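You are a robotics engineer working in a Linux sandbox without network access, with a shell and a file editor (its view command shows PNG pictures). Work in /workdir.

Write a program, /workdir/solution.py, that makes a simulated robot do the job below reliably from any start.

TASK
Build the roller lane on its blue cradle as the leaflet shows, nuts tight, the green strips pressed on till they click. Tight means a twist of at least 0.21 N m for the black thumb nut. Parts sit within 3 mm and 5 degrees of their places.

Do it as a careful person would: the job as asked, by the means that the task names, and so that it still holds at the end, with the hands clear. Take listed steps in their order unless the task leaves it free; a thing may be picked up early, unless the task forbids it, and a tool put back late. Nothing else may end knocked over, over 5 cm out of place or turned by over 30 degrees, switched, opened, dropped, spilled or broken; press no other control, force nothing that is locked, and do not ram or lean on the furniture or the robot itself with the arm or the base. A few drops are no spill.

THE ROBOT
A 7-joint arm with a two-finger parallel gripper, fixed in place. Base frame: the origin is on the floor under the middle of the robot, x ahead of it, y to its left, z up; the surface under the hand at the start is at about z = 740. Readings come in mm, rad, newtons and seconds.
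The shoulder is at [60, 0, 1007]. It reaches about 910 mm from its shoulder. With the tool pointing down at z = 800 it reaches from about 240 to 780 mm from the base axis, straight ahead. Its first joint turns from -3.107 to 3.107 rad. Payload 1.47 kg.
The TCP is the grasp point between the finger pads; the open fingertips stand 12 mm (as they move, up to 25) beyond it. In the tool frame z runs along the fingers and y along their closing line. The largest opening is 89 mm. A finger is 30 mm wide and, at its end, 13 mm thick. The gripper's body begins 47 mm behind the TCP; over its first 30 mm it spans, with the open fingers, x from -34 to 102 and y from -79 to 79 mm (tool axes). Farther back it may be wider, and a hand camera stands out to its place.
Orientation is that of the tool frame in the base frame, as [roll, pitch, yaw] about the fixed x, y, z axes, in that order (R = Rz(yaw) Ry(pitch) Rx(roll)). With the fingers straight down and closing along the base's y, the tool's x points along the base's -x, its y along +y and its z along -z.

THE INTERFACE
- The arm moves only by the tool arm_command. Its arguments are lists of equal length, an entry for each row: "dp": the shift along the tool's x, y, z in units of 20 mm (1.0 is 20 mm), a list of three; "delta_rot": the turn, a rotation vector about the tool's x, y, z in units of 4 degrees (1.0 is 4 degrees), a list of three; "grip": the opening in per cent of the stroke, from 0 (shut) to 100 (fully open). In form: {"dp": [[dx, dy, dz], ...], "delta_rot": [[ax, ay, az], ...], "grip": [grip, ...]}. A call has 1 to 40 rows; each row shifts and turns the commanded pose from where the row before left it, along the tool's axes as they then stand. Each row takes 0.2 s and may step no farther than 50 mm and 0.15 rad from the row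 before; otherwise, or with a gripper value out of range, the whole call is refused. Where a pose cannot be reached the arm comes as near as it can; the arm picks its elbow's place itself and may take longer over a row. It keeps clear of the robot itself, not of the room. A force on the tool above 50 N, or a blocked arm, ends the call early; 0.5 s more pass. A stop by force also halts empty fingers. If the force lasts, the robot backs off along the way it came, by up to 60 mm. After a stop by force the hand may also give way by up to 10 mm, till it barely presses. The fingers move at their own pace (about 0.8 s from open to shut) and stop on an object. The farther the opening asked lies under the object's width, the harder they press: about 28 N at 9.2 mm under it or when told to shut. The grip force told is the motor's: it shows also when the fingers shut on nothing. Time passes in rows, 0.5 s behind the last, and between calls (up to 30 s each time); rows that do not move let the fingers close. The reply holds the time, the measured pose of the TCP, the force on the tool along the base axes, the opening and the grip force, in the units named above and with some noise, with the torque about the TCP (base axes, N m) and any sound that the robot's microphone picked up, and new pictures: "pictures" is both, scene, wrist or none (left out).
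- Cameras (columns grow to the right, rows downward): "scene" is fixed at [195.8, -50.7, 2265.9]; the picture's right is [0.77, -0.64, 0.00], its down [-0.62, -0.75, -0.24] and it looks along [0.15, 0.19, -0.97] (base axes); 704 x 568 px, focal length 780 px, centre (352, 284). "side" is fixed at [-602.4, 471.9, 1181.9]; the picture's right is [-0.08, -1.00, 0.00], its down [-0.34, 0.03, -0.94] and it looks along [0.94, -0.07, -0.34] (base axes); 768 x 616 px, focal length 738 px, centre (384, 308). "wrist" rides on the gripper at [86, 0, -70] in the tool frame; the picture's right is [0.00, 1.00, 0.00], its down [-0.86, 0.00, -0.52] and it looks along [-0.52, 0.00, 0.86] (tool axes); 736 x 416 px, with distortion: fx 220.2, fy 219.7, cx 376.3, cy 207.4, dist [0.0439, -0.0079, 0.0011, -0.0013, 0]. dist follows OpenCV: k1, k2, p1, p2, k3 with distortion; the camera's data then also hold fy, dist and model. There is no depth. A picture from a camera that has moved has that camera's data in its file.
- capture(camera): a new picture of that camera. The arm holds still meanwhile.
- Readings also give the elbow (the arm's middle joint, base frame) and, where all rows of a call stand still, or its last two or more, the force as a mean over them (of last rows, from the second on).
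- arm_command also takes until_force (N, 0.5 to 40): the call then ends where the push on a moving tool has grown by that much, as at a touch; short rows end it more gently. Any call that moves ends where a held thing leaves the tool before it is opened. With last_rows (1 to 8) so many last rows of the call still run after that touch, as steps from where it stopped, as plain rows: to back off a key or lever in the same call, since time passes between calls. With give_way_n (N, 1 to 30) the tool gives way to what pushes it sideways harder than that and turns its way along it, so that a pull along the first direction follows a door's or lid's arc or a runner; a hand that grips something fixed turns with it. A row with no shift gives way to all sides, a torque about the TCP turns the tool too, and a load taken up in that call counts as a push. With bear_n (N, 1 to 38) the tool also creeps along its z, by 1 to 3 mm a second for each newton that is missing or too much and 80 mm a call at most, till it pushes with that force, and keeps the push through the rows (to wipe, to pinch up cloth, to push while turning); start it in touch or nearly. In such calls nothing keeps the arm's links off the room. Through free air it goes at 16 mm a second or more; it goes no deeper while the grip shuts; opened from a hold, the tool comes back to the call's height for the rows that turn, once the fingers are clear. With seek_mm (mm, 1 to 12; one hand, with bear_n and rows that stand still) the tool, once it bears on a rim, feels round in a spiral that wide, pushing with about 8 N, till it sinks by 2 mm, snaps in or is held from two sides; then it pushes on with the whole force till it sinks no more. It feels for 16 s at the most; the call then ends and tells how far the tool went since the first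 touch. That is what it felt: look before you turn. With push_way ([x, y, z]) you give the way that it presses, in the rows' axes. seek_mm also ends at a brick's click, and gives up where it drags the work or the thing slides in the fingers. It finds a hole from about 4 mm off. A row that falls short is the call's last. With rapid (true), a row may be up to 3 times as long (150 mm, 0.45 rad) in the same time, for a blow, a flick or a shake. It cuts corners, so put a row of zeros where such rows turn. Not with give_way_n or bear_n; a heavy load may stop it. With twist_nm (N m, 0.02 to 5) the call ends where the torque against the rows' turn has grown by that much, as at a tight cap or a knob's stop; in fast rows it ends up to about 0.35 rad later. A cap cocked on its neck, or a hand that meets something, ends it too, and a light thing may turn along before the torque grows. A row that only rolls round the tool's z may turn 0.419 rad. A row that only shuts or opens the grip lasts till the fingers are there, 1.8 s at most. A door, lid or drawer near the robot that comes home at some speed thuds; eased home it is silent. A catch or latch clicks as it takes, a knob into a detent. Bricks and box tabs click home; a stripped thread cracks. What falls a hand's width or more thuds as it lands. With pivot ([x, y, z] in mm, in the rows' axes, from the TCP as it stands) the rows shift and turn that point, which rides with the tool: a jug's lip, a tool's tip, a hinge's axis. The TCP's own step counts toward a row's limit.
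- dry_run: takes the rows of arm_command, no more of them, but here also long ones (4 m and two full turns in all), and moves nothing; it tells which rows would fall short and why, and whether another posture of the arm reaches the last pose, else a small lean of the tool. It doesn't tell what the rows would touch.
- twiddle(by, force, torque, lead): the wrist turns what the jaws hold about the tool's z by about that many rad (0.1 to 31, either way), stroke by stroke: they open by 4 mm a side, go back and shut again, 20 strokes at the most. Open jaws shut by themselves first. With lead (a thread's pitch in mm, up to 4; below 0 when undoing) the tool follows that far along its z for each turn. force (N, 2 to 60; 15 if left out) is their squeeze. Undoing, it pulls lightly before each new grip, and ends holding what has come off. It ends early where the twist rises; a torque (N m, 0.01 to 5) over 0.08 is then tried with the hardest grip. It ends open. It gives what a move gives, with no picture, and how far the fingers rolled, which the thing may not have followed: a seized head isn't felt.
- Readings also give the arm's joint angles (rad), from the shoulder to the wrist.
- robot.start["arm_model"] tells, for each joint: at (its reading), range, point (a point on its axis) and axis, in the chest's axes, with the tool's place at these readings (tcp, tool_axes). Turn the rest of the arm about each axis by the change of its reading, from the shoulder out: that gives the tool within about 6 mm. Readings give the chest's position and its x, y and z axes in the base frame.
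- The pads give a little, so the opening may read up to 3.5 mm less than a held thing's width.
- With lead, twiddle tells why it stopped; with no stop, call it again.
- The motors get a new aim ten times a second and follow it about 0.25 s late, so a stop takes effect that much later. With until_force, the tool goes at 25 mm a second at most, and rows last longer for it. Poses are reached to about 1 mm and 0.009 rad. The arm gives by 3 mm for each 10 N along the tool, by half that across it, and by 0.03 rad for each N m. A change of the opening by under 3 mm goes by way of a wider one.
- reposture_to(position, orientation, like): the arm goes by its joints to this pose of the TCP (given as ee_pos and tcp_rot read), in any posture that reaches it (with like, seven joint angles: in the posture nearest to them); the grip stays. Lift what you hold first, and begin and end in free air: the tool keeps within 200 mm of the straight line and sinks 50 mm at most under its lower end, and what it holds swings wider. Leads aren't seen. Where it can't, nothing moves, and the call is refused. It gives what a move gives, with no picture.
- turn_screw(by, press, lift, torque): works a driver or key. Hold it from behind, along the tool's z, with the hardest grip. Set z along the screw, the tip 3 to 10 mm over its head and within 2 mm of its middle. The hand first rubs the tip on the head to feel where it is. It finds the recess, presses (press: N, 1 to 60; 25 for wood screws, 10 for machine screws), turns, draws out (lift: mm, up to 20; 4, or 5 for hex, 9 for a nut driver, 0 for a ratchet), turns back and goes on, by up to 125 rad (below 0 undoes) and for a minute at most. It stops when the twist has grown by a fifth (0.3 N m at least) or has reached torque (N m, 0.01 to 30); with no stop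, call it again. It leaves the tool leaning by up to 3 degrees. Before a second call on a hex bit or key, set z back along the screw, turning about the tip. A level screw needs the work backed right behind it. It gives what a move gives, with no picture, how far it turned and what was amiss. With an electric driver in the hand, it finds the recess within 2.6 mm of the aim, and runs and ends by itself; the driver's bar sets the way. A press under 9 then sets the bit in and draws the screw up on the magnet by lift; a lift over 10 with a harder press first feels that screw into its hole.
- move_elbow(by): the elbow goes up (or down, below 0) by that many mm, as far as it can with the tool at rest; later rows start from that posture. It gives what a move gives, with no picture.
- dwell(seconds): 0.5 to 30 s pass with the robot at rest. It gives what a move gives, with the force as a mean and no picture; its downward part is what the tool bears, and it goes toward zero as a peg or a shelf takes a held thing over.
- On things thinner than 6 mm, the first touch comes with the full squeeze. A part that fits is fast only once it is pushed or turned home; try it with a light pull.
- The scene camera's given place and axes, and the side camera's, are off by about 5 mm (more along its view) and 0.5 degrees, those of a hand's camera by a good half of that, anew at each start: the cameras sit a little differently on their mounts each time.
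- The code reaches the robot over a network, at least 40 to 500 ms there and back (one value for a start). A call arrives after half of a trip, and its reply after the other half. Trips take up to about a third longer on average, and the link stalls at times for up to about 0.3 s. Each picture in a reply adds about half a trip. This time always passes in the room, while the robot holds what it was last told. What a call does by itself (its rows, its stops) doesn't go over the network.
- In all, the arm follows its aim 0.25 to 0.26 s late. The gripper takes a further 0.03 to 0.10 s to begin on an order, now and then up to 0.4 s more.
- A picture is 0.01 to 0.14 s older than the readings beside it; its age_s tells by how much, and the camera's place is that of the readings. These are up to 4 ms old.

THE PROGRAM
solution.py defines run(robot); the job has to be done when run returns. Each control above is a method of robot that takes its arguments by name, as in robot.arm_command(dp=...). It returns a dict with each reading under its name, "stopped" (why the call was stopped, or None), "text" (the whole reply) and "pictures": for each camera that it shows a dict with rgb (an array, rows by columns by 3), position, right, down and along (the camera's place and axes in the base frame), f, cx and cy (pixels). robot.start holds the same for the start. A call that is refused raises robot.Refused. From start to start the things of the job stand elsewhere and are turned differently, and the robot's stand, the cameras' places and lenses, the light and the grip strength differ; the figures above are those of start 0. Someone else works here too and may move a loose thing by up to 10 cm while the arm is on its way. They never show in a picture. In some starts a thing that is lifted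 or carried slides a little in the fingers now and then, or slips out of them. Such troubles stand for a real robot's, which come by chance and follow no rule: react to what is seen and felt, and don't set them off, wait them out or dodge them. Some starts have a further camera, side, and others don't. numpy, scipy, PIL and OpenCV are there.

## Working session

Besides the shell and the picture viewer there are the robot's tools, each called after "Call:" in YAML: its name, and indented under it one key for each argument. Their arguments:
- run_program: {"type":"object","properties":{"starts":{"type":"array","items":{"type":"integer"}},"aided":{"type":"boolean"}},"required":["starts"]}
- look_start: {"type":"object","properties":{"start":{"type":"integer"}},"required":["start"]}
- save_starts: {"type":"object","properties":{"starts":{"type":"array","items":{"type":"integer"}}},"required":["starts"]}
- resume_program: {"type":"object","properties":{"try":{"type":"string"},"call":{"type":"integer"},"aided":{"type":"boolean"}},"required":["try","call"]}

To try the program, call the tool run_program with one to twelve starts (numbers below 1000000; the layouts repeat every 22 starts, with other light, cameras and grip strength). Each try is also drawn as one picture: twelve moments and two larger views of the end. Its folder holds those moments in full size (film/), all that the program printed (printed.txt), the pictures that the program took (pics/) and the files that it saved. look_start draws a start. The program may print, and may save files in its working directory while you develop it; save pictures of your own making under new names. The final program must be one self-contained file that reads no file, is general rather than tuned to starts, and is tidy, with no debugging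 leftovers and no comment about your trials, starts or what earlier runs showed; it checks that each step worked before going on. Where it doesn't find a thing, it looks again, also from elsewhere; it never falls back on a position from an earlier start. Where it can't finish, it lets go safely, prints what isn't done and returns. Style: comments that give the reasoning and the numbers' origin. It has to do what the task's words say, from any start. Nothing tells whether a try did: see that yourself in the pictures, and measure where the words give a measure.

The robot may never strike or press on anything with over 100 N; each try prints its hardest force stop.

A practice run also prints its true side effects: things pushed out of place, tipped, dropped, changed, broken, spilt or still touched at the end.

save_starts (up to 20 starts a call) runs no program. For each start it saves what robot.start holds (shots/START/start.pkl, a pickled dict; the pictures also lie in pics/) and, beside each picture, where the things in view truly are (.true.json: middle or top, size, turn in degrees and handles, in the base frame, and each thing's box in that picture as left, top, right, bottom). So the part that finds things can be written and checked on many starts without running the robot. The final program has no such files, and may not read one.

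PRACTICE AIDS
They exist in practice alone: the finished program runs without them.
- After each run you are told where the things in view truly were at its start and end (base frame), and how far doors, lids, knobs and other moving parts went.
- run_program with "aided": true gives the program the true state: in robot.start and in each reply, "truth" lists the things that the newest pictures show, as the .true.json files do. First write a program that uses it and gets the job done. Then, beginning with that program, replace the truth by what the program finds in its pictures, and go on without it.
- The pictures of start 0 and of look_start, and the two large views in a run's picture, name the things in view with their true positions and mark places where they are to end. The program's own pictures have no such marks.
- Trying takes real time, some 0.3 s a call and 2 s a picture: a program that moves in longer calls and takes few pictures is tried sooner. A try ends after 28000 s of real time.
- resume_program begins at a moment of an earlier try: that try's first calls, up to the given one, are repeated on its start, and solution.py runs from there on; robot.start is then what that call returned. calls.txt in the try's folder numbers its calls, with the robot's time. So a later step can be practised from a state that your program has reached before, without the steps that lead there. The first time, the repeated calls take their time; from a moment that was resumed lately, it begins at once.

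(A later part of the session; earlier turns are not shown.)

```bash
cd /workdir && cat src/80_build.py dev/hook.py
```

```text
# ---------------------------------------------------------------- building the lane

THREAD_PITCH = 1.25            # M8; a nut sinks by this much in a turn
TIGHT = 0.3                    # N m: the 0.21 that is asked, and room for the torque reading's noise
AWKWARD = 6.0                  # a grasp that costs more is used only to lay the part down in the open
TRIES = 8                      # for each part


def sits(thing, seat, slack=0.0):
    """Whether the thing is in its seat, or at most `slack` over it, by a little less than the task allows."""
    off = inv(seat) @ thing.pose
    axis = 2 if thing.kind is NUTS else 0              # a nut or a roller may stand at any turn about its own axis
    aligned = off[axis, axis] if len(thing.kind.turns) == 1 else abs(off[axis, axis])
    return np.linalg.norm(off[:2, 3]) < 2.7 and -2.7 < off[2, 3] < slack + 2.7 and aligned > np.cos(np.radians(4.5)) \
        and (off[2, 2] > 0.99 or thing.kind in (WHITES, REDS))


class Builder(Worker):
    """The leaflet's steps, each checked before the next."""

    def __init__(self, robot):
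        super().__init__(robot)
        self.parts = [None] * len(STEPS)               # the thing that each step has built in

    def seat(self, step):
        return self.cradle.pose @ STEPS[step][1]

    def clear_lane(self):
        """Puts by whatever would be in the way of the lane, or could hardly be got at beside it."""
        bench = self.bench
        for thing in bench.loose():
            if thing.kind is RAILS or thing not in bench.things \
                    or gap(thing.kind.shape, thing.pose, LANE, self.cradle.pose, 45) >= 45:
                continue
            turn = [kind for kind, _ in STEPS].index(thing.kind)
            ghosts = [Thing(STEPS[step][0], self.seat(step)) for step in range(turn)]
            in_the_way = any(gap(thing.kind.shape, thing.pose, t.kind.shape, t.pose) < 5 for t in ghosts)
            bench.things += ghosts
            grasp = None if in_the_way else self.plan(thing, [thing.pose], 2 * AWKWARD)
            del bench.things[-len(ghosts):]
            if grasp is None or grasp.cost > AWKWARD and self.plan(thing, [thing.pose], grasp.cost - 2):
                self.put_by(thing)

    def insert(self, seat):
        """Lowers the held part into its seat by feel; where it is caught, tries a little to the side."""
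        arm, thing, kind = self.arm, self.held, self.held.kind
        agreement, share = self.bench.match(self.cradle, [self.carry(seat, kind.entry + 14)])
        if share > 0.25 and agreement < 0.25:
            raise Trouble("the cradle is not where it was")

        def height():
            self.check_hold()
            return thing.pose[2, 3] - seat[2, 3]

        for x, y in kind.probes:
            arm.settle(lifted(seat @ shift(x, y), kind.entry + 3) @ self.grip, 6)
            arm.feel(-kind.entry - 9, 10 if kind is STRIPS else 5)
            if kind.seek and kind.home < height() < kind.entry + 4:
                arm.seek(kind.seek)
                arm.feel(-max(height(), 0) - 4, 7)
            if kind is STRIPS:
                # One that has clicked also holds against a light pull; one that has not comes up with it.
                thing.fast = height() < kind.home and ("snap" in str(arm.reply.get("heard")) or arm.feel(6, 5))
                if thing.fast:
                    return
            elif height() < kind.home:
                return
            arm.move(lifted(arm.aim, kind.entry + 3 - height()), 6)
        raise Trouble(f"the {kind.name} does not go into its seat")

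    def roll(self, degrees, sink=0.0, **how):
        """Turns the tool about its own axis, in rows just under the 0.419 rad that are allowed."""
        n = int(abs(degrees) / 23) + 1
        return self.arm.rows([self.arm.aim @ shift(z=sink * k / n) @ spin(2, degrees * k / n)
                              for k in range(1, n + 1)], **how)

    def tighten(self, nut):
        """Runs the nut down in long strokes with a light grip, then twists it tight."""
        arm = self.arm
        top = nut.pose[:3, 3] + 58.5 * UP              # the pads then cover the head and no more
        T = hand_down(top, self.toward_robot(top))
        arm.jaws(39)
        self.travel(lifted(T, 25))
        arm.settle(lifted(T, 15))
        if arm.feel(-15, 6, 2.5):
            arm.move(lifted(T, 25), 8)
            raise Trouble("the fingers met something on the way down to the nut")
        for _ in range(9):                             # 7.4 mm of thread are 7.4 strokes of 290 degrees
            self.roll(-145 - arm.roll)
            # Asked 3.5 mm under the head's width, the pads slip on it before the thread can come to harm.
            arm.jaws(26.5)
            seated = self.roll(290, THREAD_PITCH * 290 / 360, twist_nm=0.1)
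            arm.jaws(39)
            if seated:
                break
        self.roll(-60 - arm.roll)
        for _ in range(3):
            arm.note(self.robot.twiddle(by=20, force=15, torque=TIGHT, lead=THREAD_PITCH))
            arm.aim, arm.opening = arm.pose, arm.width
            nut.fast = "torque asked" in str(arm.reply["stopped"])
            if nut.fast:
                break
        arm.move(lifted(arm.aim, 30), 8)

    def inspect(self, thing, step):
        """Looks how the thing sits at its seat."""
        bench, kind = self.bench, thing.kind
        # It is sought first in the seat itself, turned the way it went in.
        turn = min(kind.turns, key=lambda turn: angle_between(self.seat(step) @ spin(2, turn), thing.pose))
        thing.pose = self.seat(step) @ spin(2, turn)
        for away in (170, 220):
            views = self.look_about(thing.middle, away + 0.3 * kind.shape.radius)
            if kind in (RAILS, NUTS):
                self.track_cradle(views)
            thing.pose, agreement = bench.measure(thing, views)
            if agreement > 0.3 and sits(thing, self.seat(step)):
                return
        if agreement < 0.4:
            self.lose(thing, "is not in its seat")
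        raise Trouble(f"the {kind.name} does not sit right")

    def bring(self, step):
        """Fetches a part for the step, and leaves it in its seat."""
        kind, seat = STEPS[step][0], self.seat(step)
        parts = sorted(self.bench.loose(kind), key=lambda t: np.linalg.norm(t.middle - seat[:3, 3]))
        if not parts:
            raise Trouble(f"no {kind.name} was found")
        seats = [seat @ spin(2, turn) for turn in kind.turns]
        # A part that lies on the lane must go first.  Else one with a plain grasp does, which frees the others.
        if gap(kind.shape, parts[0].pose, LANE, self.cradle.pose) > 0:
            grasps = [self.plan(t, seats, AWKWARD) for t in parts]
            parts = [parts[np.argmin([max(g.cost, 2) if g else np.inf for g in grasps])]]
        thing = parts[0]
        goal = self.pick(thing, seats, np.inf if thing.put_by or kind is STOPS else AWKWARD)
        if goal is None:
            self.put_by(thing)
            raise Trouble(f"the {kind.name} had to be laid down and taken anew")
        self.insert(goal)
        self.let_go()
        # The seat has centred it, but only the touch has told its height.
        thing.pose = lifted(goal, max(thing.pose[2, 3] - goal[2, 3], 7 if kind is NUTS else 0))
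        return thing

    def install(self, step):
        """One try at a step."""
        bench, kind = self.bench, STEPS[step][0]
        if bench.missing(kind):
            self.search()
        if kind is RAILS:
            self.clear_lane()
        # After a mishap the part may be in place already, or the nut on its thread.
        there = [t for t in bench.loose(kind)
                 if sits(t, self.seat(step), 8 if kind is NUTS else 0) and (t.fast or kind is not STRIPS)]
        thing = there[0] if there else self.bring(step)
        if kind is NUTS:
            self.tighten(thing)
        self.inspect(thing, step)
        if kind is NUTS and not thing.fast:
            raise Trouble("the nut does not get tight")
        thing.fitted, self.parts[step] = True, thing

    def persist(self, what, action, *arguments):
        """Tries an action till it works, setting things right in between; tells whether it has worked."""
        for attempt in range(TRIES):
            try:
                self.empty_hand()
                if attempt and self.cradle:
                    self.track_cradle(self.look_about(self.cradle.middle, 230))
                action(*arguments)
                return True
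            except (Trouble, self.robot.Refused) as trouble:
                print(f"{what}: {trouble}.")
        return False

    def build(self):
        if self.persist("Survey", self.survey):
            for step, (kind, _) in enumerate(STEPS):
                if not self.persist(f"Part {step + 1} ({kind.name})", self.install, step):
                    return

    def withdraw(self):
        """Leaves the hand empty and well over the bench."""
        with contextlib.suppress(Trouble, self.robot.Refused):
            if self.held and self.holds():
                self.put_down(self.origin)
        with contextlib.suppress(Trouble, self.robot.Refused):
            if self.held:
                self.arm.feel(BENCH - self.held.pose[2, 3], 4, 4)
                self.let_go()
            self.arm.move(lifted(self.arm.aim, max(1, BENCH + 200 - self.arm.aim[2, 3])))


def run(robot):
    builder = Builder(robot)
    builder.build()
    builder.withdraw()
    undone = [f"{step + 1} ({kind.name})" for step, (kind, _) in enumerate(STEPS) if not builder.parts[step]]
    print("Not done: parts " + ", ".join(undone) + "." if undone else "The lane is built.")


# ======== development hook (not part of the final program)
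import pickle, sys, time, traceback
np.set_printoptions(suppress=True, precision=1, linewidth=200)
SKIP=('t','ee_pos','tcp_rot','contact_force','torque','width','gripper_force','joint angles','elbow','chest position','chest axes',"joints allow a turn about the tool's z of",'mean force','truth')
class Spy:
    def __init__(s,robot): s.r=robot; s.start=robot.start; s.Refused=robot.Refused; s.log=open('moves.txt','w'); s.n=0; s.t=0; s.truth=[]; s.pics=0; s.last=robot.start; s.meta=[]
    def __getattr__(s,name):
        f=getattr(s.r,name)
        def call(**kw):
            s.n+=1
            try: r=f(**kw)
            except s.Refused as e:
                print(f'{s.t:.0f} #{s.n} REFUSED {name} {e}'); raise
            s.t=r.get('t',s.t)
            if name=='capture':
                s.pics+=1; s.truth=r.get('truth',[])
                s.meta.append(dict(n=s.n,p=s.last['ee_pos'],R=pose_of(s.last)[:3,:3],w=s.last['width'],pic={k:v for k,v in r['pictures']['wrist'].items() if k!='rgb'},truth=s.truth))
                pickle.dump(s.meta,open('meta.pkl','wb'))
                print(f'{s.t:.1f} #{s.n} capture {s.pics}',file=s.log,flush=True); return r
            s.last=r
            extra=[l[:110] for l in r['text'].split('\n') if l.split(':')[0] not in SKIP]
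            o={k:v for k,v in kw.items() if k not in('dp','delta_rot','grip','position','orientation','like')}
            line=f"{s.t:.1f} #{s.n} {name[:4]} n={len(kw.get('dp',[]))} {o or ''} p={r['ee_pos']} F={r['contact_force']} M={r['torque']} w={r['width']} q3={r['joint angles'][2]:.2f} q7={r['joint angles'][6]:.2f} {extra or ''}"
            print(line,file=s.log,flush=True)
            if (r['stopped'] and not o) or 'heard' in r or name=='twiddle': print('     ',line)
            return r
        return call
OFF={'cradle':shift(x=37,z=17.5),'rail':shift(y=-8,z=17),'guide strip':shift(z=11),'end stop':spin(2,90)@shift(z=33),'thumb nut':shift(z=22)}
def vs_truth(kind,T):
    X=T@OFF.get(kind.name,np.eye(4)); c=[t for t in SPY.truth if kind.name.split()[-1] in t['name']]
    if not c: return ''
    t=min(c,key=lambda t:np.linalg.norm(t['centre']-X[:3,3])); e=X[:3,:3].T@(X[:3,3]-t['centre'])
    return f" err{e} yaw {(heading(X[:3,0])-t['yaw']+90)%180-90:.1f} tilt {t['tilt']} " if np.linalg.norm(e)<40 else ' no truth'
def rel(T):
    D=inv(B.bench.site)@T; return f"{D[:3,3]} y{heading(D[:3,0]):.1f} p{np.degrees(np.arcsin(np.clip(D[2,0],-1,1))):.1f} r{np.degrees(np.arcsin(np.clip(D[2,1],-1,1))):.1f}"
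def say(*a): print(f'{SPY.t:.0f} #{SPY.n} p{SPY.pics}',*a,flush=True)
def after(cls,name,f):
    old=getattr(cls,name)
    def new(self,*a,**k):
        t=time.process_time(); r=old(self,*a,**k); f(self,r,time.process_time()-t,*a,**k); return r
    setattr(cls,name,new)
def before(cls,name,f):
    old=getattr(cls,name)
    def new(self,*a,**k): f(self,*a,**k); return old(self,*a,**k)
    setattr(cls,name,new)
def _m(tag):
    def f(self,r,dt,thing,views,*a,**k):
        if thing in self.things: say('  '+tag,len(views),thing.kind.name,rel(r[0]),f'm{r[1]:.2f} moved {distance(thing.pose,r[0]):.1f}',vs_truth(thing.kind,r[0]))
    return f
after(Bench,'measure',_m('measure')); after(Bench,'follow',_m('follow'))
after(Bench,'match',lambda s,r,dt,t,v: t.kind is CRADLES and say(f'  cradle match {r[0]:.2f} share {r[1]:.2f}'))
after(Arm,'seek',lambda s,r,dt,*a: say('  seek',rel(s.pose@inv(B.grip)),s.reply['stopped'][:50] if s.reply['stopped'] else None))
KINDS={k.name:k for k in SOUGHT+[CRADLES,HOLDERS]}
def dump(s,step):
    say(f'==== STEP {step+1}',STEPS[step][0].name)
    b=s.bench; pickle.dump(dict(things=[(t.kind.name,t.pose,t.fitted,t.put_by,t.fast) for t in b.things],parts=[b.things.index(t) if t else None for t in s.parts],site=b.site,inland=b.inland,mount=s.camera.mount,votes=s.camera.votes,level=s.camera.level,model=SPY.start['arm_model'],step=step,aim=s.arm.aim),open(f'state_{SPY.n+N0}.pkl','wb'))
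def restore(s,f):
    d=pickle.load(open(f,'rb')); b=s.bench; b.things=[Thing(KINDS[n],*r) for n,*r in d['things']]; s.parts=[None if i is None else b.things[i] for i in d['parts']]
    b.site,b.inland,s.camera.mount,s.camera.votes,s.camera.level=[d[k] for k in('site','inland','mount','votes','level')]; b.plan=Plan([],b.site,*SITE,cell=5.0); s.cradle=b.things[0]; return d
N0=0
before(Builder,'install',dump)
def _d(self,r,dt,views,xs,ys,anywhere=False):
    say('discover',len(views),anywhere,f'{dt:.0f}s missing',{k.name:self.missing(k) for k in SOUGHT if self.missing(k)})
    for t in self.things:
        if not hasattr(t,'told'): t.told=1; print('      ',t.kind.name,rel(t.pose))
after(Bench,'discover',_d)
after(Bench,'recheck',lambda s,r,dt,*a: r and say('GONE',[(t.kind.name,rel(t.pose)) for t in r]))
after(Worker,'survey',lambda s,r,dt: (say('mount',s.camera.mount[:3],np.degrees(s.camera.mount[3:]).round(2).tolist(),s.camera.tint.round(2).tolist()),pickle.dump(dict(mount=s.camera.mount,votes=s.camera.votes,cradle=s.cradle.pose),open('cal.pkl','wb'))))
def _p(s,r,dt,thing,goals,*a):
    if r is None: (dt>2 or sys._getframe(2).f_code.co_name=='approach') and say('  plan',thing.kind.name,'None',f'{dt:.1f}s')
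    else:
        D=inv(thing.pose)@r.tool
        if (dt>2 or r.cost>2) and sys._getframe(2).f_code.co_name=='approach': say('  plan',thing.kind.name,D[:3,3],'dir',D[:3,2].round(2).tolist(),r.opening,f'cost {r.cost:.1f}',f'roll {s.kin.roll(r.tool):.0f} {dt:.1f}s')
after(Worker,'plan',_p)
before(Worker,'pick',lambda s,t,g,*a: say('PICK',t.kind.name,rel(t.pose)))
before(Worker,'put_down',lambda s,g: say('PUT DOWN',rel(g)))
before(Worker,'search',lambda s,near=None: say('SEARCH',near))
_sl=slide_in_fingers
def slide_in_fingers(shape,T,pads,view):
    r=_sl(shape,T,pads,view); say('  slide',r[:3,3],f'{np.degrees(np.arcsin(r[0,2])):.0f} deg','planned',vs_truth(B.held.kind,T)); return r
def _f(s,r,dt,dz,force,step=1):
    if B.held is not None: say('  feel',r,rel(s.pose@inv(B.grip)),'F',s.reply['contact_force'],'M',s.reply['torque'])
    elif r: say('  feel empty stopped',rel(s.pose))
after(Arm,'feel',_f)
after(Builder,'roll',lambda s,r,dt,*a,**k: r and say('  roll stopped',rel(s.arm.pose),s.arm.reply['torque']))
_init=Builder.__init__
def _i(self,robot):
    global B; B=self; _init(self,robot)
Builder.__init__=_i
_run=run
def run(robot):
    global SPY; SPY=Spy(robot); t=time.time()
    try: _run(SPY)
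    except Exception: traceback.print_exc(file=sys.stdout)
    say('END cpu',round(time.process_time()),'real',round(time.time()-t))
import sys
```

```bash
cd /workdir && cut -c1-220 runs/016_start4/printed.txt | grep -v "follow\|cradle match" | sed -n '1,400p' | awk 'NR<=32 || /STEP|PICK|PUT|plan|Part|SEARCH|Not done/' | head -120; ls runs/016_start4
```

```text
59 #27 p12 discover 11 False 50s missing {}
       cradle [-3.3  1.4 -0.4] y0.3 p0.1 r-0.0
       rail [ 24.2 253.7   0.5] y-4.2 p0.0 r0.2
       rail [ 31.4 158.3   0.1] y-4.3 p0.0 r0.1
       leaflet [ 10.4 306.1   6.6] y-0.0 p0.1 r59.9
       guide strip [470.1 101.6   0.3] y101.3 p-0.2 r0.0
       guide strip [405.   85.1   1.3] y88.8 p0.1 r-6.4
       end stop [323.1 128.6   9. ] y66.9 p-0.0 r-0.0
       holder [323.1 128.6   9. ] y66.9 p-0.0 r-0.0
       red roller [-430.   212.    10.8] y19.5 p0.0 r-0.0
       red roller [-448.5  100.5   10.9] y11.4 p0.0 r-0.0
       white roller [-310.8  260.    11. ] y126.9 p0.0 r0.0
       white roller [-437.6  -58.2   11. ] y102.6 p-0.0 r-0.0
       white roller [-280.2   20.4   18.8] y169.1 p-2.0 r-0.0
       white roller [-168.    -1.3   10.9] y115.6 p-0.1 r0.0
       white roller [-367.3   -7.7   21.9] y90.0 p0.7 r-0.0
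       white roller [-303.2 -103.6   11.1] y173.1 p-0.0 r0.0
       thumb nut [355.5 -20.1   0.2] y0.1 p-0.0 r-0.0
       thumb nut [226.7  48.3   0.3] y0.1 p-0.0 r-0.1
       thumb nut [250.  -37.2   0.2] y0.0 p-0.0 r-0.0
       thumb nut [284.4 294.3  -0.1] y-0.2 p0.0 r-0.0
       tray [-298.7   64.8   -0.2] y0.3 p0.2 r-0.0
59 #27 p12 mount [ 0.8 -1.7 -4.6] [-0.02, -0.18, -0.34] [0.24, -0.39]
59 #27 p12 ==== STEP 1 rail
59 #27 p12 PICK white roller [-168.    -1.3   10.9] y115.6 p-0.1 r0.0
105 #35 p15   measure 3 white roller [-168.1   -0.8   10.9] y115.6 p0.0 r0.0 m0.85 moved 0.6  err[-0.2 -1.1 -0.1] yaw 0.3 tilt 8 
108 #38 p16   measure 4 white roller [-168.1   -0.7   10.9] y115.6 p0.1 r0.0 m0.82 moved 0.1  err[-0.1 -1.2 -0.1] yaw 0.3 tilt 8 
117 #43 p16   feel False [-167.4   -0.3   30.1] y115.7 p0.1 r-0.0 F [0.4, -0.5, -0.2] M [-0.04, 0.03, 0.0]
117 #43 p16 PUT DOWN [240. 155.  11.] y90.0 p-0.0 r-0.0
124 #47 p17   slide [0. 0. 0.] 0 deg planned  err[-0.  -0.7 -0.3] yaw -0.3 tilt 9 
131 #52 p17   feel True [240.2 155.3  10.8] y90.0 p0.1 r-0.0 F [0.4, 0.0, 0.8] M [0.0, -0.02, -0.01]
134 #54 p17 PICK rail [ 31.4 158.3   0.1] y-4.3 p0.0 r0.1
161 #73 p22   slide [0. 0. 0.] 0 deg planned  err[ 0.5 -0.1  0.3] yaw 0.1 tilt 0 
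179 #83 p25 ==== STEP 2 rail
179 #83 p25 PICK rail [ 24.2 253.7   0.5] y-4.2 p0.0 r0.2
214 #102 p30   slide [ 0.5  0.  -0.5] 1 deg planned  err[ 0.7 -0.3  0.3] yaw 0.2 tilt 0 
241 #116 p33 ==== STEP 3 thumb nut
241 #116 p33 PICK thumb nut [226.7  48.3   0.3] y0.1 p-0.0 r-0.1
270 #136 p38   slide [ 0.   0.  -0.5] 0 deg planned  err[ 0.4 -0.4  0.3] yaw -13.9 tilt 0 
379 #186 p41 ==== STEP 4 thumb nut
379 #186 p41 PICK thumb nut [250.  -37.2   0.2] y0.0 p-0.0 r-0.0
406 #207 p46   slide [ 0.   0.  -0.5] 0 deg planned  err[ 0.   0.2 -0. ] yaw -7.7 tilt 0 
515 #260 p49 ==== STEP 5 thumb nut
515 #260 p49 PICK thumb nut [355.5 -20.1   0.2] y0.1 p-0.0 r-0.0
543 #282 p54   slide [ 0.  0. -1.] 0 deg planned  no truth
664 #339 p57 ==== STEP 6 thumb nut
664 #339 p57 PICK thumb nut [284.4 294.3  -0.1] y-0.2 p0.0 r-0.0
694 #359 p61   slide [-0.5  0.   0. ] 0 deg planned  no truth
804 #408 p64 ==== STEP 7 white roller
804 #408 p64 PICK white roller [-303.2 -103.6   11.1] y173.1 p-0.0 r0.0
833 #427 p69   slide [0. 0. 1.] 0 deg planned  err[-1.1  0.3  0.9] yaw 0.0 tilt 8 
868 #450 p72 ==== STEP 8 white roller
868 #450 p72 PICK white roller [-367.3   -7.7   21.9] y90.0 p0.7 r-0.0
897 #469 p77   slide [0. 0. 0.] 0 deg planned  err[0.5 0.1 0.9] yaw -0.1 tilt 1 
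916 #482 p80 ==== STEP 9 white roller
916 #482 p80 PICK white roller [240.2 155.3  10.8] y90.0 p0.1 r-0.0
947 #504 p85   slide [ 0.   0.  -0.5] 0 deg planned  err[0.8 0.6 0. ] yaw -0.2 tilt 9 
966 #516 p88 ==== STEP 10 white roller
966 #516 p88 PICK white roller [-438.2  -59.    10.9] y103.0 p-0.0 r-0.0
1000 #535 p93   slide [-0.5  0.   0.5] 0 deg planned  err[ 0.2  0.5 -0.2] yaw 0.1 tilt 8 
1016 #545 p96 ==== STEP 11 red roller
1016 #545 p96   plan red roller None 3.3s
1016 #545 p96 PICK red roller [-448.5  100.5   10.9] y11.4 p0.0 r-0.0
1033 #553 p99   plan red roller [12.6  0.  21.6] dir [-0.5, 0.0, -0.87] 34 cost 3.4 roll -44 1.8s
1040 #556 p100 SEARCH [490.  677.2 750.9]
Part 11 (red roller): the red roller was not under the hand.
1058 #569 p106 ==== STEP 11 red roller
1058 #569 p106   plan red roller None 2.9s
1058 #569 p106 PICK red roller [-504.9  104.    10.9] y173.6 p-0.0 r0.0
1076 #577 p109   plan red roller [-17.8   0.   20.7] dir [0.71, -0.0, -0.71] 34 cost 4.7 roll -25 2.8s
1099 #589 p111   slide [0.  0.  1.5] -1 deg planned  err[-0.8  0.7  0.8] yaw 0.7 tilt 104 
1118 #601 p114 ==== STEP 12 white roller
1118 #601 p114 PICK white roller [-310.8  260.    11. ] y126.9 p0.0 r0.0
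1135 #611 p116   plan white roller [-8.6  0.  21.1] dir [0.34, 0.0, -0.94] 34 cost 2.1 roll 6 0.5s
1153 #622 p118   slide [0. 0. 2.] 0 deg planned  err[-1.6  0.1 -0.3] yaw -0.1 tilt 7 
1187 #643 p121 ==== STEP 13 white roller
1187 #643 p121 PICK white roller [-276.6   20.3   20.3] y168.6 p-0.1 r-0.1
1200 #651 p124   plan white roller None 0.6s
1200 #651 p124 PICK white roller [-275.8   18.7   19.6] y169.0 p0.5 r-0.1
1211 #659 p127   plan white roller [-47.    0.   17.5] dir [-0.0, -0.0, -1.0] 26 cost 7.1 roll -25 1.4s
1224 #667 p128 PUT DOWN [240. -30.  11.] y90.0 p-0.0 r-0.0
1231 #671 p129   slide [0.  0.  0.5] -4 deg planned  err[-0.8 -0.1 -0.5] yaw -0.2 tilt 7 
Part 13 (white roller): the white roller had to be laid down and taken anew.
1248 #683 p132 ==== STEP 13 white roller
1248 #683 p132 PICK white roller [239.4 -29.1   9.3] y90.1 p-0.0 r-0.1
1274 #702 p137   slide [ 0.   0.  -0.5] 0 deg planned  err[0.2 0.4 0.6] yaw 0.0 tilt 7 
1292 #715 p140 ==== STEP 14 red roller
1292 #715 p140   plan red roller None 2.6s
1292 #715 p140 PICK red roller [-430.   212.    10.8] y19.5 p0.0 r-0.0
1306 #723 p143   plan red roller None 2.3s
1306 #723 p143 PICK red roller [-429.   212.5   10.7] y20.5 p0.0 r-0.0
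1316 #731 p146   plan red roller None 6.3s
Part 14 (red roller): there is no grasp for the red roller.
1330 #737 p149 ==== STEP 14 red roller
1330 #737 p149   plan red roller None 2.7s
1330 #737 p149 PICK red roller [-429.6  212.4   10.6] y20.4 p0.0 r-0.0
1346 #745 p152   plan red roller None 3.2s
1346 #745 p152 PICK red roller [-429.5  212.6   10.7] y20.6 p0.0 r-0.0
1358 #753 p155   plan red roller None 7.6s
Part 14 (red roller): there is no grasp for the red roller.
1375 #759 p158 ==== STEP 14 red roller
1375 #759 p158 PICK red roller [-429.4  212.3   10.7] y20.5 p0.0 r-0.0
1389 #767 p161   plan red roller None 1.9s
1389 #767 p161 PICK red roller [-429.3  212.5   10.6] y20.6 p0.0 r-0.0
1401 #775 p164   plan red roller None 5.3s
Part 14 (red roller): there is no grasp for the red roller.
1414 #781 p167 ==== STEP 14 red roller
1414 #781 p167 PICK red roller [-429.6  212.6   10.6] y20.7 p0.0 r-0.0
1428 #789 p170   plan red roller None 1.8s
1428 #789 p170 PICK red roller [-429.6  212.7   10.7] y20.6 p0.0 r-0.0
1440 #797 p173   plan red roller None 6.8s
Part 14 (red roller): there is no grasp for the red roller.
1454 #803 p176 ==== STEP 14 red roller
1454 #803 p176 PICK red roller [-429.3  212.2   10.6] y20.4 p0.0 r-0.0
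1467 #811 p179   plan red roller None 2.3s
1467 #811 p179 PICK red roller [-429.4  212.5   10.7] y20.5 p0.0 r-0.0
1480 #819 p182   plan red roller None 6.2s
Part 14 (red roller): there is no grasp for the red roller.
1494 #825 p185 ==== STEP 14 red roller
1494 #825 p185   plan red roller None 4.3s
cal.pkl
calls.txt
film
film.png
meta.pkl
moves.txt
pics
printed.txt
solution.py
state_116.pkl
state_186.pkl
state_260.pkl
state_27.pkl
state_339.pkl
state_408.pkl
state_450.pkl
state_482.pkl
state_516.pkl
state_545.pkl
state_569.pkl
state_601.pkl
state_643.pkl
state_683.pkl
state_715.pkl
state_737.pkl
state_759.pkl
state_781.pkl
state_803.pkl
state_825.pkl
state_83.pkl
```

```bash
cd /workdir && cut -c1-250 runs/016_start11/printed.txt | sed -n '1,140p'
```

```text
55 #27 p12 discover 11 False 49s missing {}
       cradle [ 2.6 -0.3 -0.1] y0.1 p0.2 r-0.0
       rail [ 21.7 236.6   0.4] y0.7 p0.1 r0.1
       rail [  3.4 166.7   0.2] y1.2 p0.1 r0.1
       leaflet [115.8 303.6   6.1] y7.5 p0.1 r60.7
       guide strip [475.   35.9   1.3] y109.0 p-0.1 r-3.5
       guide strip [384.  206.6   1.2] y92.7 p0.0 r-3.5
       end stop [271.4 205.5   9.3] y86.0 p-0.0 r-0.1
       holder [271.4 205.5   9.3] y86.0 p-0.0 r-0.1
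       red roller [-426.9  -42.4   10.5] y77.0 p-0.0 r-0.1
       red roller [-242.7  263.2   10.7] y-0.9 p0.1 r-0.0
       white roller [-411.4  180.5   10.4] y82.6 p-0.0 r-0.1
       white roller [-283.   137.7   22.1] y12.6 p0.2 r0.0
       white roller [-140.8  -11.7   11. ] y112.4 p-0.1 r-0.1
       white roller [-372.1   72.7   19.1] y0.4 p0.4 r-0.0
       white roller [-361.3   -8.4   22. ] y91.6 p-1.0 r0.0
       white roller [-269.5   -7.9   22. ] y90.1 p-0.1 r0.0
       thumb nut [245.4  -8.9   0.7] y-0.1 p0.1 r-0.0
       thumb nut [245.2  53.6   0.8] y0.0 p0.1 r-0.1
       thumb nut [278.2 -93.4   0.8] y-0.0 p0.1 r-0.0
       thumb nut [285.1 109.3   0.7] y-0.0 p0.1 r-0.0
       tray [-292.6   64.2   -0.3] y0.0 p0.1 r0.0
55 #27 p12 mount [ 0.5  0.2 -3.3] [-0.04, 0.16, -0.06] [0.26, -0.42]
55 #27 p12 ==== STEP 1 rail
55 #27 p12 PICK white roller [-140.8  -11.7   11. ] y112.4 p-0.1 r-0.1
94 #35 p15   measure 3 white roller [-140.2  -11.3   11.1] y112.8 p-0.1 r-0.1 m0.81 moved 0.7  err[-0.1  0.7  0.1] yaw -0.3 tilt 165 
97 #38 p16   follow 1 white roller [-140.3  -11.6   11.1] y112.7 p-0.1 r-0.1 m0.80 moved 0.3  err[-0.2  1.   0.1] yaw -0.4 tilt 165 
97 #38 p16   measure 4 white roller [-140.3  -11.4   11.2] y112.7 p-0.1 r-0.1 m0.81 moved 0.2  err[-0.1  0.9  0.2] yaw -0.4 tilt 165 
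106 #45 p16   feel False [-140.9  -11.6   31.8] y112.5 p0.2 r0.1 F [0.7, 0.9, -0.5] M [0.01, -0.03, 0.0]
106 #45 p16 PUT DOWN [335. -30.  11.] y90.0 p0.0 r0.0
113 #49 p17   slide [ 0.  0. -3.] 1 deg planned  err[ 1.1 -0.5  0.2] yaw -0.2 tilt 167 
118 #54 p17   feel True [335. -30.  15.] y90.0 p0.2 r-0.3 F [-0.3, -0.1, 0.4] M [-0.01, -0.02, 0.02]
121 #56 p17 PICK rail [  3.4 166.7   0.2] y1.2 p0.1 r0.1
137 #65 p20   measure 3 rail [  3.6 166.1   0.1] y1.2 p0.1 r0.1 m0.98 moved 0.5  err[-0.7 -0.8  0.1] yaw 0.1 tilt 0 
144 #68 p21   follow 1 rail [  3.8 166.3   0.2] y1.2 p0.1 r0.1 m0.97 moved 0.3  err[-0.5 -0.7  0.1] yaw 0.1 tilt 0 
144 #68 p21   measure 4 rail [  3.5 166.2   0.2] y1.2 p0.1 r0.0 m0.98 moved 0.1  err[-0.8 -0.8  0.1] yaw 0.1 tilt 0 
154 #75 p21   feel False [  4.1 166.3  20.5] y1.3 p-0.0 r0.0 F [0.1, 0.6, -1.6] M [-0.02, 0.02, 0.03]
157 #79 p22   slide [0. 0. 1.] 0 deg planned  err[-1.2 -0.1 -0.1] yaw 0.3 tilt 0 
157 #79 p22   cradle match 0.71 share 0.46
165 #82 p22   feel True [ 3.  78.8 16. ] y0.4 p0.1 r-0.1 F [1.0, 0.5, -2.1] M [-0.02, -0.02, -0.03]
177 #91 p25   follow 3 cradle [ 2.6 -0.4 -0.1] y0.1 p0.3 r-0.1 m0.72 moved 0.2  err[-1.3 -0.3  0.4] yaw 0.0 tilt 0 
177 #91 p25   measure 3 rail [ 3.2 78.3 16.5] y0.4 p0.2 r0.2 m0.96 moved 1.1  err[-0.7 -0.4  0.3] yaw 0.3 tilt 0 
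177 #91 p25 ==== STEP 2 rail
177 #91 p25 PICK rail [ 21.7 236.6   0.4] y0.7 p0.1 r0.1
189 #99 p28   measure 3 rail [ 22.1 236.2   0.3] y0.8 p0.2 r0.1 m0.98 moved 0.6  err[-0.5 -0.1  0.2] yaw -0.3 tilt 0 
194 #102 p29   follow 1 rail [ 21.8 236.2   0.4] y0.7 p0.1 r0.1 m0.98 moved 0.3  err[-0.9 -0.1  0.3] yaw -0.4 tilt 0 
194 #102 p29   measure 4 rail [ 22.1 236.2   0.3] y0.7 p0.1 r0.1 m0.98 moved 0.0  err[-0.5 -0.1  0.2] yaw -0.4 tilt 0 
202 #106 p29   feel False [ 21.6 236.   19.5] y0.9 p0.2 r-0.0 F [-0.1, -0.4, -2.6] M [-0.02, 0.0, 0.0]
210 #110 p30   slide [0.5 0.  0. ] 0 deg planned  err[-1.  -0.2 -0.1] yaw -0.0 tilt 0 
210 #110 p30   cradle match 0.63 share 0.37
214 #113 p30   feel True [  3.3 -79.6  34.7] y-179.9 p-0.3 r0.1 F [0.1, -0.2, -2.2] M [-0.01, -0.02, -0.01]
232 #114 p30   seek [  3.6 -79.7  15.4] y178.9 p-0.3 r0.5 None
234 #115 p30   feel True [  3.8 -79.7  15.4] y179.4 p-0.2 r0.5 F [0.0, -0.8, -0.6] M [-0.16, -0.13, 0.2]
245 #124 p33   follow 3 cradle [ 2.5 -1.2 -0.2] y0.0 p0.2 r-0.1 m0.79 moved 0.8  err[-0.6 -0.4  0.2] yaw -0.1 tilt 0 
245 #124 p33   measure 3 rail [  2.6 -80.2  16.5] y179.6 p-0.1 r0.1 m0.94 moved 0.9  err[0.8 0.6 0.2] yaw 0.5 tilt 0 
245 #124 p33 ==== STEP 3 thumb nut
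245 #124 p33 PICK thumb nut [245.4  -8.9   0.7] y-0.1 p0.1 r-0.0
255 #132 p36   measure 3 thumb nut [244.8  -9.5   0.6] y-0.1 p0.1 r0.0 m0.90 moved 0.8  err[-1.1 -1.3 -0. ] yaw -70.2 tilt 0 
258 #135 p37   follow 1 thumb nut [244.3  -9.1   0.6] y-0.1 p0.1 r0.0 m1.00 moved 0.7  err[-1.6 -1.  -0.1] yaw -70.2 tilt 0 
258 #135 p37   measure 4 thumb nut [244.6  -9.4   0.6] y-0.1 p0.1 r0.0 m0.92 moved 0.3  err[-1.3 -1.3 -0. ] yaw -70.2 tilt 0 
264 #140 p37   feel False [244.2  -7.6  20.4] y-0.2 p0.3 r0.1 F [-0.3, -0.1, 0.5] M [0.02, -0.03, 0.0]
270 #144 p38   slide [0. 0. 2.] -1 deg planned  err[-0.9 -0.6  2.1] yaw -71.9 tilt 1 
270 #144 p38   cradle match 0.74 share 0.28
276 #149 p38   feel True [-97.2 -80.7  26.6] y0.1 p0.3 r-0.1 F [-1.0, 0.3, -1.2] M [0.0, 0.03, 0.01]
350 #186 p38   roll stopped [-97.1 -79.   76.1] y97.2 p-0.2 r0.3 [-0.04, -0.05, -0.04]
      367.1 #189 twid n=0 {'by': 20, 'force': 15, 'torque': 0.3, 'lead': 1.25} p=[233.1, 275.9, 815.9] F=[-0.1, 0.2, -0.3] M=[0.0, -0.01, 0.03] w=44.9 q3=0.19 q7=-1.33 ['fingers rolled: 0.716', 'strokes: 2', 'stopped: the twist at the wrist rose to t
375 #196 p41   follow 3 cradle [ 2.6 -1.6  0.1] y0.3 p0.2 r-0.0 m0.71 moved 0.5  err[-0.5 -0.7  0.5] yaw 0.2 tilt 0 
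375 #196 p41   measure 3 thumb nut [-97.5 -80.2  19.6] y0.0 p-0.4 r1.0 m0.84 moved 1.1  err[-0.3 -0.4  0.5] yaw -53.1 tilt 0 
375 #196 p41 ==== STEP 4 thumb nut
375 #196 p41 PICK thumb nut [245.2  53.6   0.8] y0.0 p0.1 r-0.1
388 #205 p44   measure 3 thumb nut [245.1  53.2   0.8] y-0.0 p0.1 r-0.0 m0.85 moved 0.4  no truth
390 #208 p45   follow 1 thumb nut [245.2  53.1   0.7] y-0.0 p0.1 r0.0 m1.00 moved 0.2  no truth
390 #208 p45   measure 4 thumb nut [245.2  53.2   0.8] y-0.0 p0.1 r0.0 m0.90 moved 0.1  no truth
397 #213 p45   feel False [243.3  52.5  20.9] y-0.1 p0.0 r-0.1 F [0.0, -0.4, -0.4] M [0.01, 0.0, 0.0]
400 #217 p46   slide [0. 0. 0.] 0 deg planned  no truth
400 #217 p46   cradle match 0.45 share 0.28
407 #222 p46   feel True [102.3  77.7  27.2] y0.4 p0.1 r-0.2 F [-0.8, -0.4, -0.3] M [-0.04, 0.04, 0.0]
481 #262 p46   roll stopped [103.   76.6  75.9] y70.5 p0.0 r0.0 [0.06, 0.09, -0.03]
      495.8 #265 twid n=0 {'by': 20, 'force': 15, 'torque': 0.3, 'lead': 1.25} p=[486.0, 244.7, 816.5] F=[-0.4, 0.5, 0.3] M=[0.0, -0.01, -0.01] w=44.6 q3=0.29 q7=-0.52 ['fingers rolled: 0.367', 'strokes: 2', 'stopped: the twist at the wrist rose to t
507 #273 p49   follow 3 cradle [ 2.4 -1.7 -0. ] y-0.0 p0.3 r-0.0 m0.73 moved 0.3  err[-1.5 -0.2  0.4] yaw -0.1 tilt 0 
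507 #273 p49   measure 3 thumb nut [102.8  78.   19.7] y0.3 p0.5 r1.5 m0.77 moved 0.7  no truth
507 #273 p49 ==== STEP 5 thumb nut
507 #273 p49 PICK thumb nut [278.2 -93.4   0.8] y-0.0 p0.1 r-0.0
518 #281 p52   measure 3 thumb nut [277.7 -93.6   0.7] y-0.0 p0.1 r0.0 m0.97 moved 0.6  no truth
520 #284 p53   follow 1 thumb nut [277.9 -93.8   0.7] y-0.0 p0.1 r0.0 m1.00 moved 0.3  no truth
520 #284 p53   measure 4 thumb nut [277.8 -93.7   0.7] y-0.0 p0.1 r0.0 m0.98 moved 0.1  no truth
526 #288 p53   feel False [277.8 -92.9  21.4] y-0.1 p0.2 r0.0 F [-0.4, -0.3, -1.6] M [-0.01, 0.01, 0.02]
530 #291 p54   slide [ 0.   0.  -0.5] -1 deg planned  no truth
530 #291 p54   cradle match 0.87 share 0.65
536 #295 p54   feel True [102.3 -81.5  26.9] y-0.1 p0.2 r0.0 F [-0.8, -0.4, -0.2] M [0.02, 0.03, 0.01]
608 #332 p54   roll stopped [102.5 -80.8  76. ] y58.4 p-0.1 r0.2 [-0.02, -0.05, -0.1]
      622.2 #335 twid n=0 {'by': 20, 'force': 15, 'torque': 0.3, 'lead': 1.25} p=[373.0, 134.3, 815.8] F=[-0.7, 0.7, -0.9] M=[0.0, 0.01, -0.01] w=44.9 q3=0.20 q7=-0.87 ['fingers rolled: 0.017', 'strokes: 2', 'stopped: the twist at the wrist rose to t
630 #342 p57   follow 3 cradle [ 1.9 -2.3 -0.4] y-0.3 p0.0 r-0.1 m0.77 moved 0.9  err[-1.2 -0.3 -0.2] yaw -0.4 tilt 0 
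630 #342 p57   measure 3 thumb nut [101.5 -81.6  19.2] y-0.1 p0.4 r1.0 m0.80 moved 1.1  no truth
630 #342 p57 ==== STEP 6 thumb nut
630 #342 p57 PICK thumb nut [285.1 109.3   0.7] y-0.0 p0.1 r-0.0
642 #350 p60   measure 3 thumb nut [284.7 108.9   0.7] y-0.0 p0.1 r-0.0 m0.84 moved 0.6  err[-0.5 -0.4  0.1] yaw -0.1 tilt 0 
644 #353 p61   follow 1 thumb nut [284.6 109.    0.7] y-0.0 p0.1 r-0.0 m1.00 moved 0.1  err[-0.6 -0.3  0.1] yaw -0.1 tilt 0 
644 #353 p61   measure 4 thumb nut [284.7 108.9   0.7] y-0.0 p0.1 r-0.0 m0.89 moved 0.1  err[-0.6 -0.3  0.1] yaw -0.1 tilt 0 
650 #358 p61   feel False [284.9 109.2  21.9] y-0.2 p0.3 r0.1 F [0.1, 1.2, -1.2] M [0.01, 0.02, 0.02]
      652.8 #360 arm_ n=16  p=[621.7, 153.3, 876.1] F=[0.6, 1.5, -0.2] M=[-0.12, -0.08, 0.0] w=0.0 q3=0.05 q7=0.02 ['stopped in row 3: the held thing left the tool; the commanded pose is now the measured one']
Part 6 (thumb nut): a move ended early (stopped in row 3: the held thing left the tool; the commanded pose is now the measured one).
655 #362 p61 SEARCH [621.9 153.4 841.3]
663 #369 p64 discover 3 False 1s missing {'thumb nut': 1}
663 #369 p64 discover 3 True 3s missing {}
       thumb nut [291.1 104.6  10.1] y143.1 p-79.7 r-0.0
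674 #375 p67   follow 3 cradle [ 2.2 -2.3 -0. ] y-0.3 p0.2 r-0.1 m0.65 moved 0.5  err[-0.9 -0.2  0.3] yaw -0.4 tilt 0 
674 #375 p67 ==== STEP 6 thumb nut
674 #375 p67 PICK thumb nut [291.1 104.6  10.1] y143.1 p-79.7 r-0.0
684 #383 p70   measure 3 thumb nut [291.1 104.4  10.2] y143.7 p-79.7 r-0.0 m0.82 moved 0.2  err[-0.5  0.6  0. ] yaw -78.3 tilt 80 
684 #383 p70   plan thumb nut None 0.0s
684 #383 p70 PICK thumb nut [291.1 104.4  10.2] y143.7 p-79.7 r-0.0
693 #391 p73   measure 3 thumb nut [291.3 104.   10. ] y143.4 p-79.7 r-0.0 m0.77 moved 0.5  err[-0.5  0.6 -0.4] yaw -78.6 tilt 80 
693 #391 p73   plan thumb nut None 0.0s
693 #391 p73 PICK thumb nut [291.3 104.   10. ] y143.4 p-79.7 r-0.0
701 #399 p76   measure 3 thumb nut [291.2 104.4  10.3] y143.1 p-79.7 r-0.0 m0.77 moved 0.4  err[-0.6  0.3 -0.1] yaw -78.9 tilt 80 
701 #399 p76   plan thumb nut None 0.0s
Part 6 (thumb nut): there is no grasp for the thumb nut.
709 #405 p79   follow 3 cradle [ 2.  -2.   0.1] y-0.3 p0.2 r-0.0 m0.65 moved 0.4  err[-1.1  0.1  0.5] yaw -0.4 tilt 0 
709 #405 p79 ==== STEP 6 thumb nut
709 #405 p79 PICK thumb nut [291.2 104.4  10.3] y143.1 p-79.7 r-0.0
721 #413 p82   measure 3 thumb nut [290.8 104.   10.1] y142.8 p-79.7 r-0.0 m0.75 moved 0.5  err[-0.5  0.7 -0. ] yaw -79.1 tilt 80 
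721 #413 p82   plan thumb nut None 0.0s
721 #413 p82 PICK thumb nut [290.8 104.   10.1] y142.8 p-79.7 r-0.0
729 #421 p85   measure 3 thumb nut [291.1 104.   10.1] y142.8 p-79.7 r-0.0 m0.69 moved 0.3  err[-0.5  0.6 -0.2] yaw -79.2 tilt 80 
729 #421 p85   plan thumb nut None 0.0s
729 #421 p85 PICK thumb nut [291.1 104.   10.1] y142.8 p-79.7 r-0.0
737 #429 p88   measure 3 thumb nut [290.9 104.3  10.1] y143.2 p-79.7 r-0.0 m0.75 moved 0.3  err[-0.5  0.6  0.1] yaw -78.8 tilt 80 
737 #429 p88   plan thumb nut None 0.0s
Part 6 (thumb nut): there is no grasp for the thumb nut.
743 #435 p91   follow 3 cradle [ 2.  -2.2  0.1] y-0.3 p0.2 r-0.1 m0.63 moved 0.3  err[-1.1 -0.2  0.5] yaw -0.4 tilt 0 
743 #435 p91 ==== STEP 6 thumb nut
743 #435 p91 PICK thumb nut [290.9 104.3  10.1] y143.2 p-79.7 r-0.0
753 #443 p94   measure 3 thumb nut [291.1 104.4  10.2] y143.8 p-79.7 r-0.0 m0.74 moved 0.2  err[-0.6  0.7  0. ] yaw -78.1 tilt 80 
753 #443 p94   plan thumb nut None 0.0s
753 #443 p94 PICK thumb nut [291.1 104.4  10.2] y143.8 p-79.7 r-0.0
762 #451 p97   measure 3 thumb nut [290.8 104.2  10.1] y143.0 p-79.7 r-0.0 m0.78 moved 0.4  err[-0.4  0.7  0.1] yaw -79.0 tilt 80 
762 #451 p97   plan thumb nut None 0.0s
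762 #451 p97 PICK thumb nut [290.8 104.2  10.1] y143.0 p-79.7 r-0.0
771 #459 p100   measure 3 thumb nut [290.9 104.2  10.2] y143.2 p-79.7 r-0.0 m0.75 moved 0.2  err[-0.5  0.7  0. ] yaw -78.8 tilt 80 
```

```bash
cd /workdir && grep -n "#35[3-9] \|#36[0-2] " runs/016_start11/moves.txt | cut -c1-260; tail -30 runs/016_start11/calls.txt | head -5; for r in runs/01[0-9]_*; do echo $r $(grep -c "left the tool" $r/moves.txt 2>/dev/null) $(grep -c "^Part" $r/printed.txt); done; grep -h "^Part" runs/016_start{0,5,6,12}/printed.txt
```

```text
353:643.9 #353 capture 61
354:645.3 #354 arm_ n=1  p=[636.0, 138.7, 813.2] F=[0.8, 0.5, 0.3] M=[-0.03, -0.01, -0.01] w=45.7 q3=0.03 q7=-0.01 
355:646.0 #355 arm_ n=1  p=[635.9, 139.2, 812.9] F=[0.0, -0.5, 0.1] M=[0.01, -0.04, 0.04] w=45.7 q3=0.03 q7=-0.00 
356:647.8 #356 arm_ n=6 {'until_force': 6} p=[636.3, 139.2, 796.9] F=[0.7, 0.1, 0.5] M=[0.01, -0.03, -0.01] w=45.7 q3=0.03 q7=-0.00 
357:649.0 #357 arm_ n=1  p=[636.3, 139.1, 796.9] F=[-0.5, -0.6, -0.8] M=[-0.01, 0.02, 0.01] w=29.6 q3=0.03 q7=-0.00 
358:650.5 #358 arm_ n=5 {'until_force': 9} p=[636.5, 139.2, 818.1] F=[0.1, 1.2, -1.2] M=[0.01, 0.02, 0.02] w=29.6 q3=0.04 q7=-0.01 
359:651.8 #359 arm_ n=3  p=[636.3, 139.0, 876.1] F=[0.3, 0.1, -0.4] M=[0.01, 0.02, -0.02] w=13.2 q3=0.04 q7=-0.01 
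360:652.8 #360 arm_ n=16  p=[621.7, 153.3, 876.1] F=[0.6, 1.5, -0.2] M=[-0.12, -0.08, 0.0] w=0.0 q3=0.05 q7=0.02 ['stopped in row 3: the held thing left the tool; the commanded pose is now the measured one']
361:653.9 #361 arm_ n=1  p=[622.7, 149.5, 875.9] F=[0.5, 0.0, -0.2] M=[0.0, -0.01, 0.02] w=36.2 q3=0.04 q7=0.02 
362:655.3 #362 arm_ n=4  p=[622.1, 149.6, 906.0] F=[0.3, 0.1, 0.9] M=[-0.03, 0.04, 0.01] w=36.2 q3=0.04 q7=0.02 
551 878.7 s capture
552 881.0 s arm_command
553 881.0 s capture
554 882.8 s arm_command
555 882.8 s capture
runs/010_start0 0
runs/011_start1 0
runs/011_start10 0
runs/011_start11 0
runs/011_start12 0
runs/011_start2 0
runs/011_start3 0
runs/011_start4 0
runs/011_start5 0
runs/011_start6 0
runs/011_start7 0
runs/011_start8 0
runs/011_start9 0
runs/012_start1 0 9
runs/012_start3 0 7
runs/013_start3 0 0
runs/014_start3 0 0
runs/015_start3 0 0
runs/016_start0 0 2
runs/016_start11 1 8
runs/016_start12 0 2
runs/016_start4 0 10
runs/016_start5 1 2
runs/016_start6 0 1
Part 6 (thumb nut): the thumb nut was not where it had been.
Part 13 (white roller): the white roller had to be laid down and taken anew.
Part 1 (rail): a move ended early (stopped in row 15: the held thing left the tool; the commanded pose is now the measured one).
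Part 5 (thumb nut): the thumb nut was not under the hand.
Part 13 (white roller): the white roller had to be laid down and taken anew.
Part 6 (thumb nut): the thumb nut was not where it had been.
Part 13 (white roller): the white roller had to be laid down and taken anew.
```

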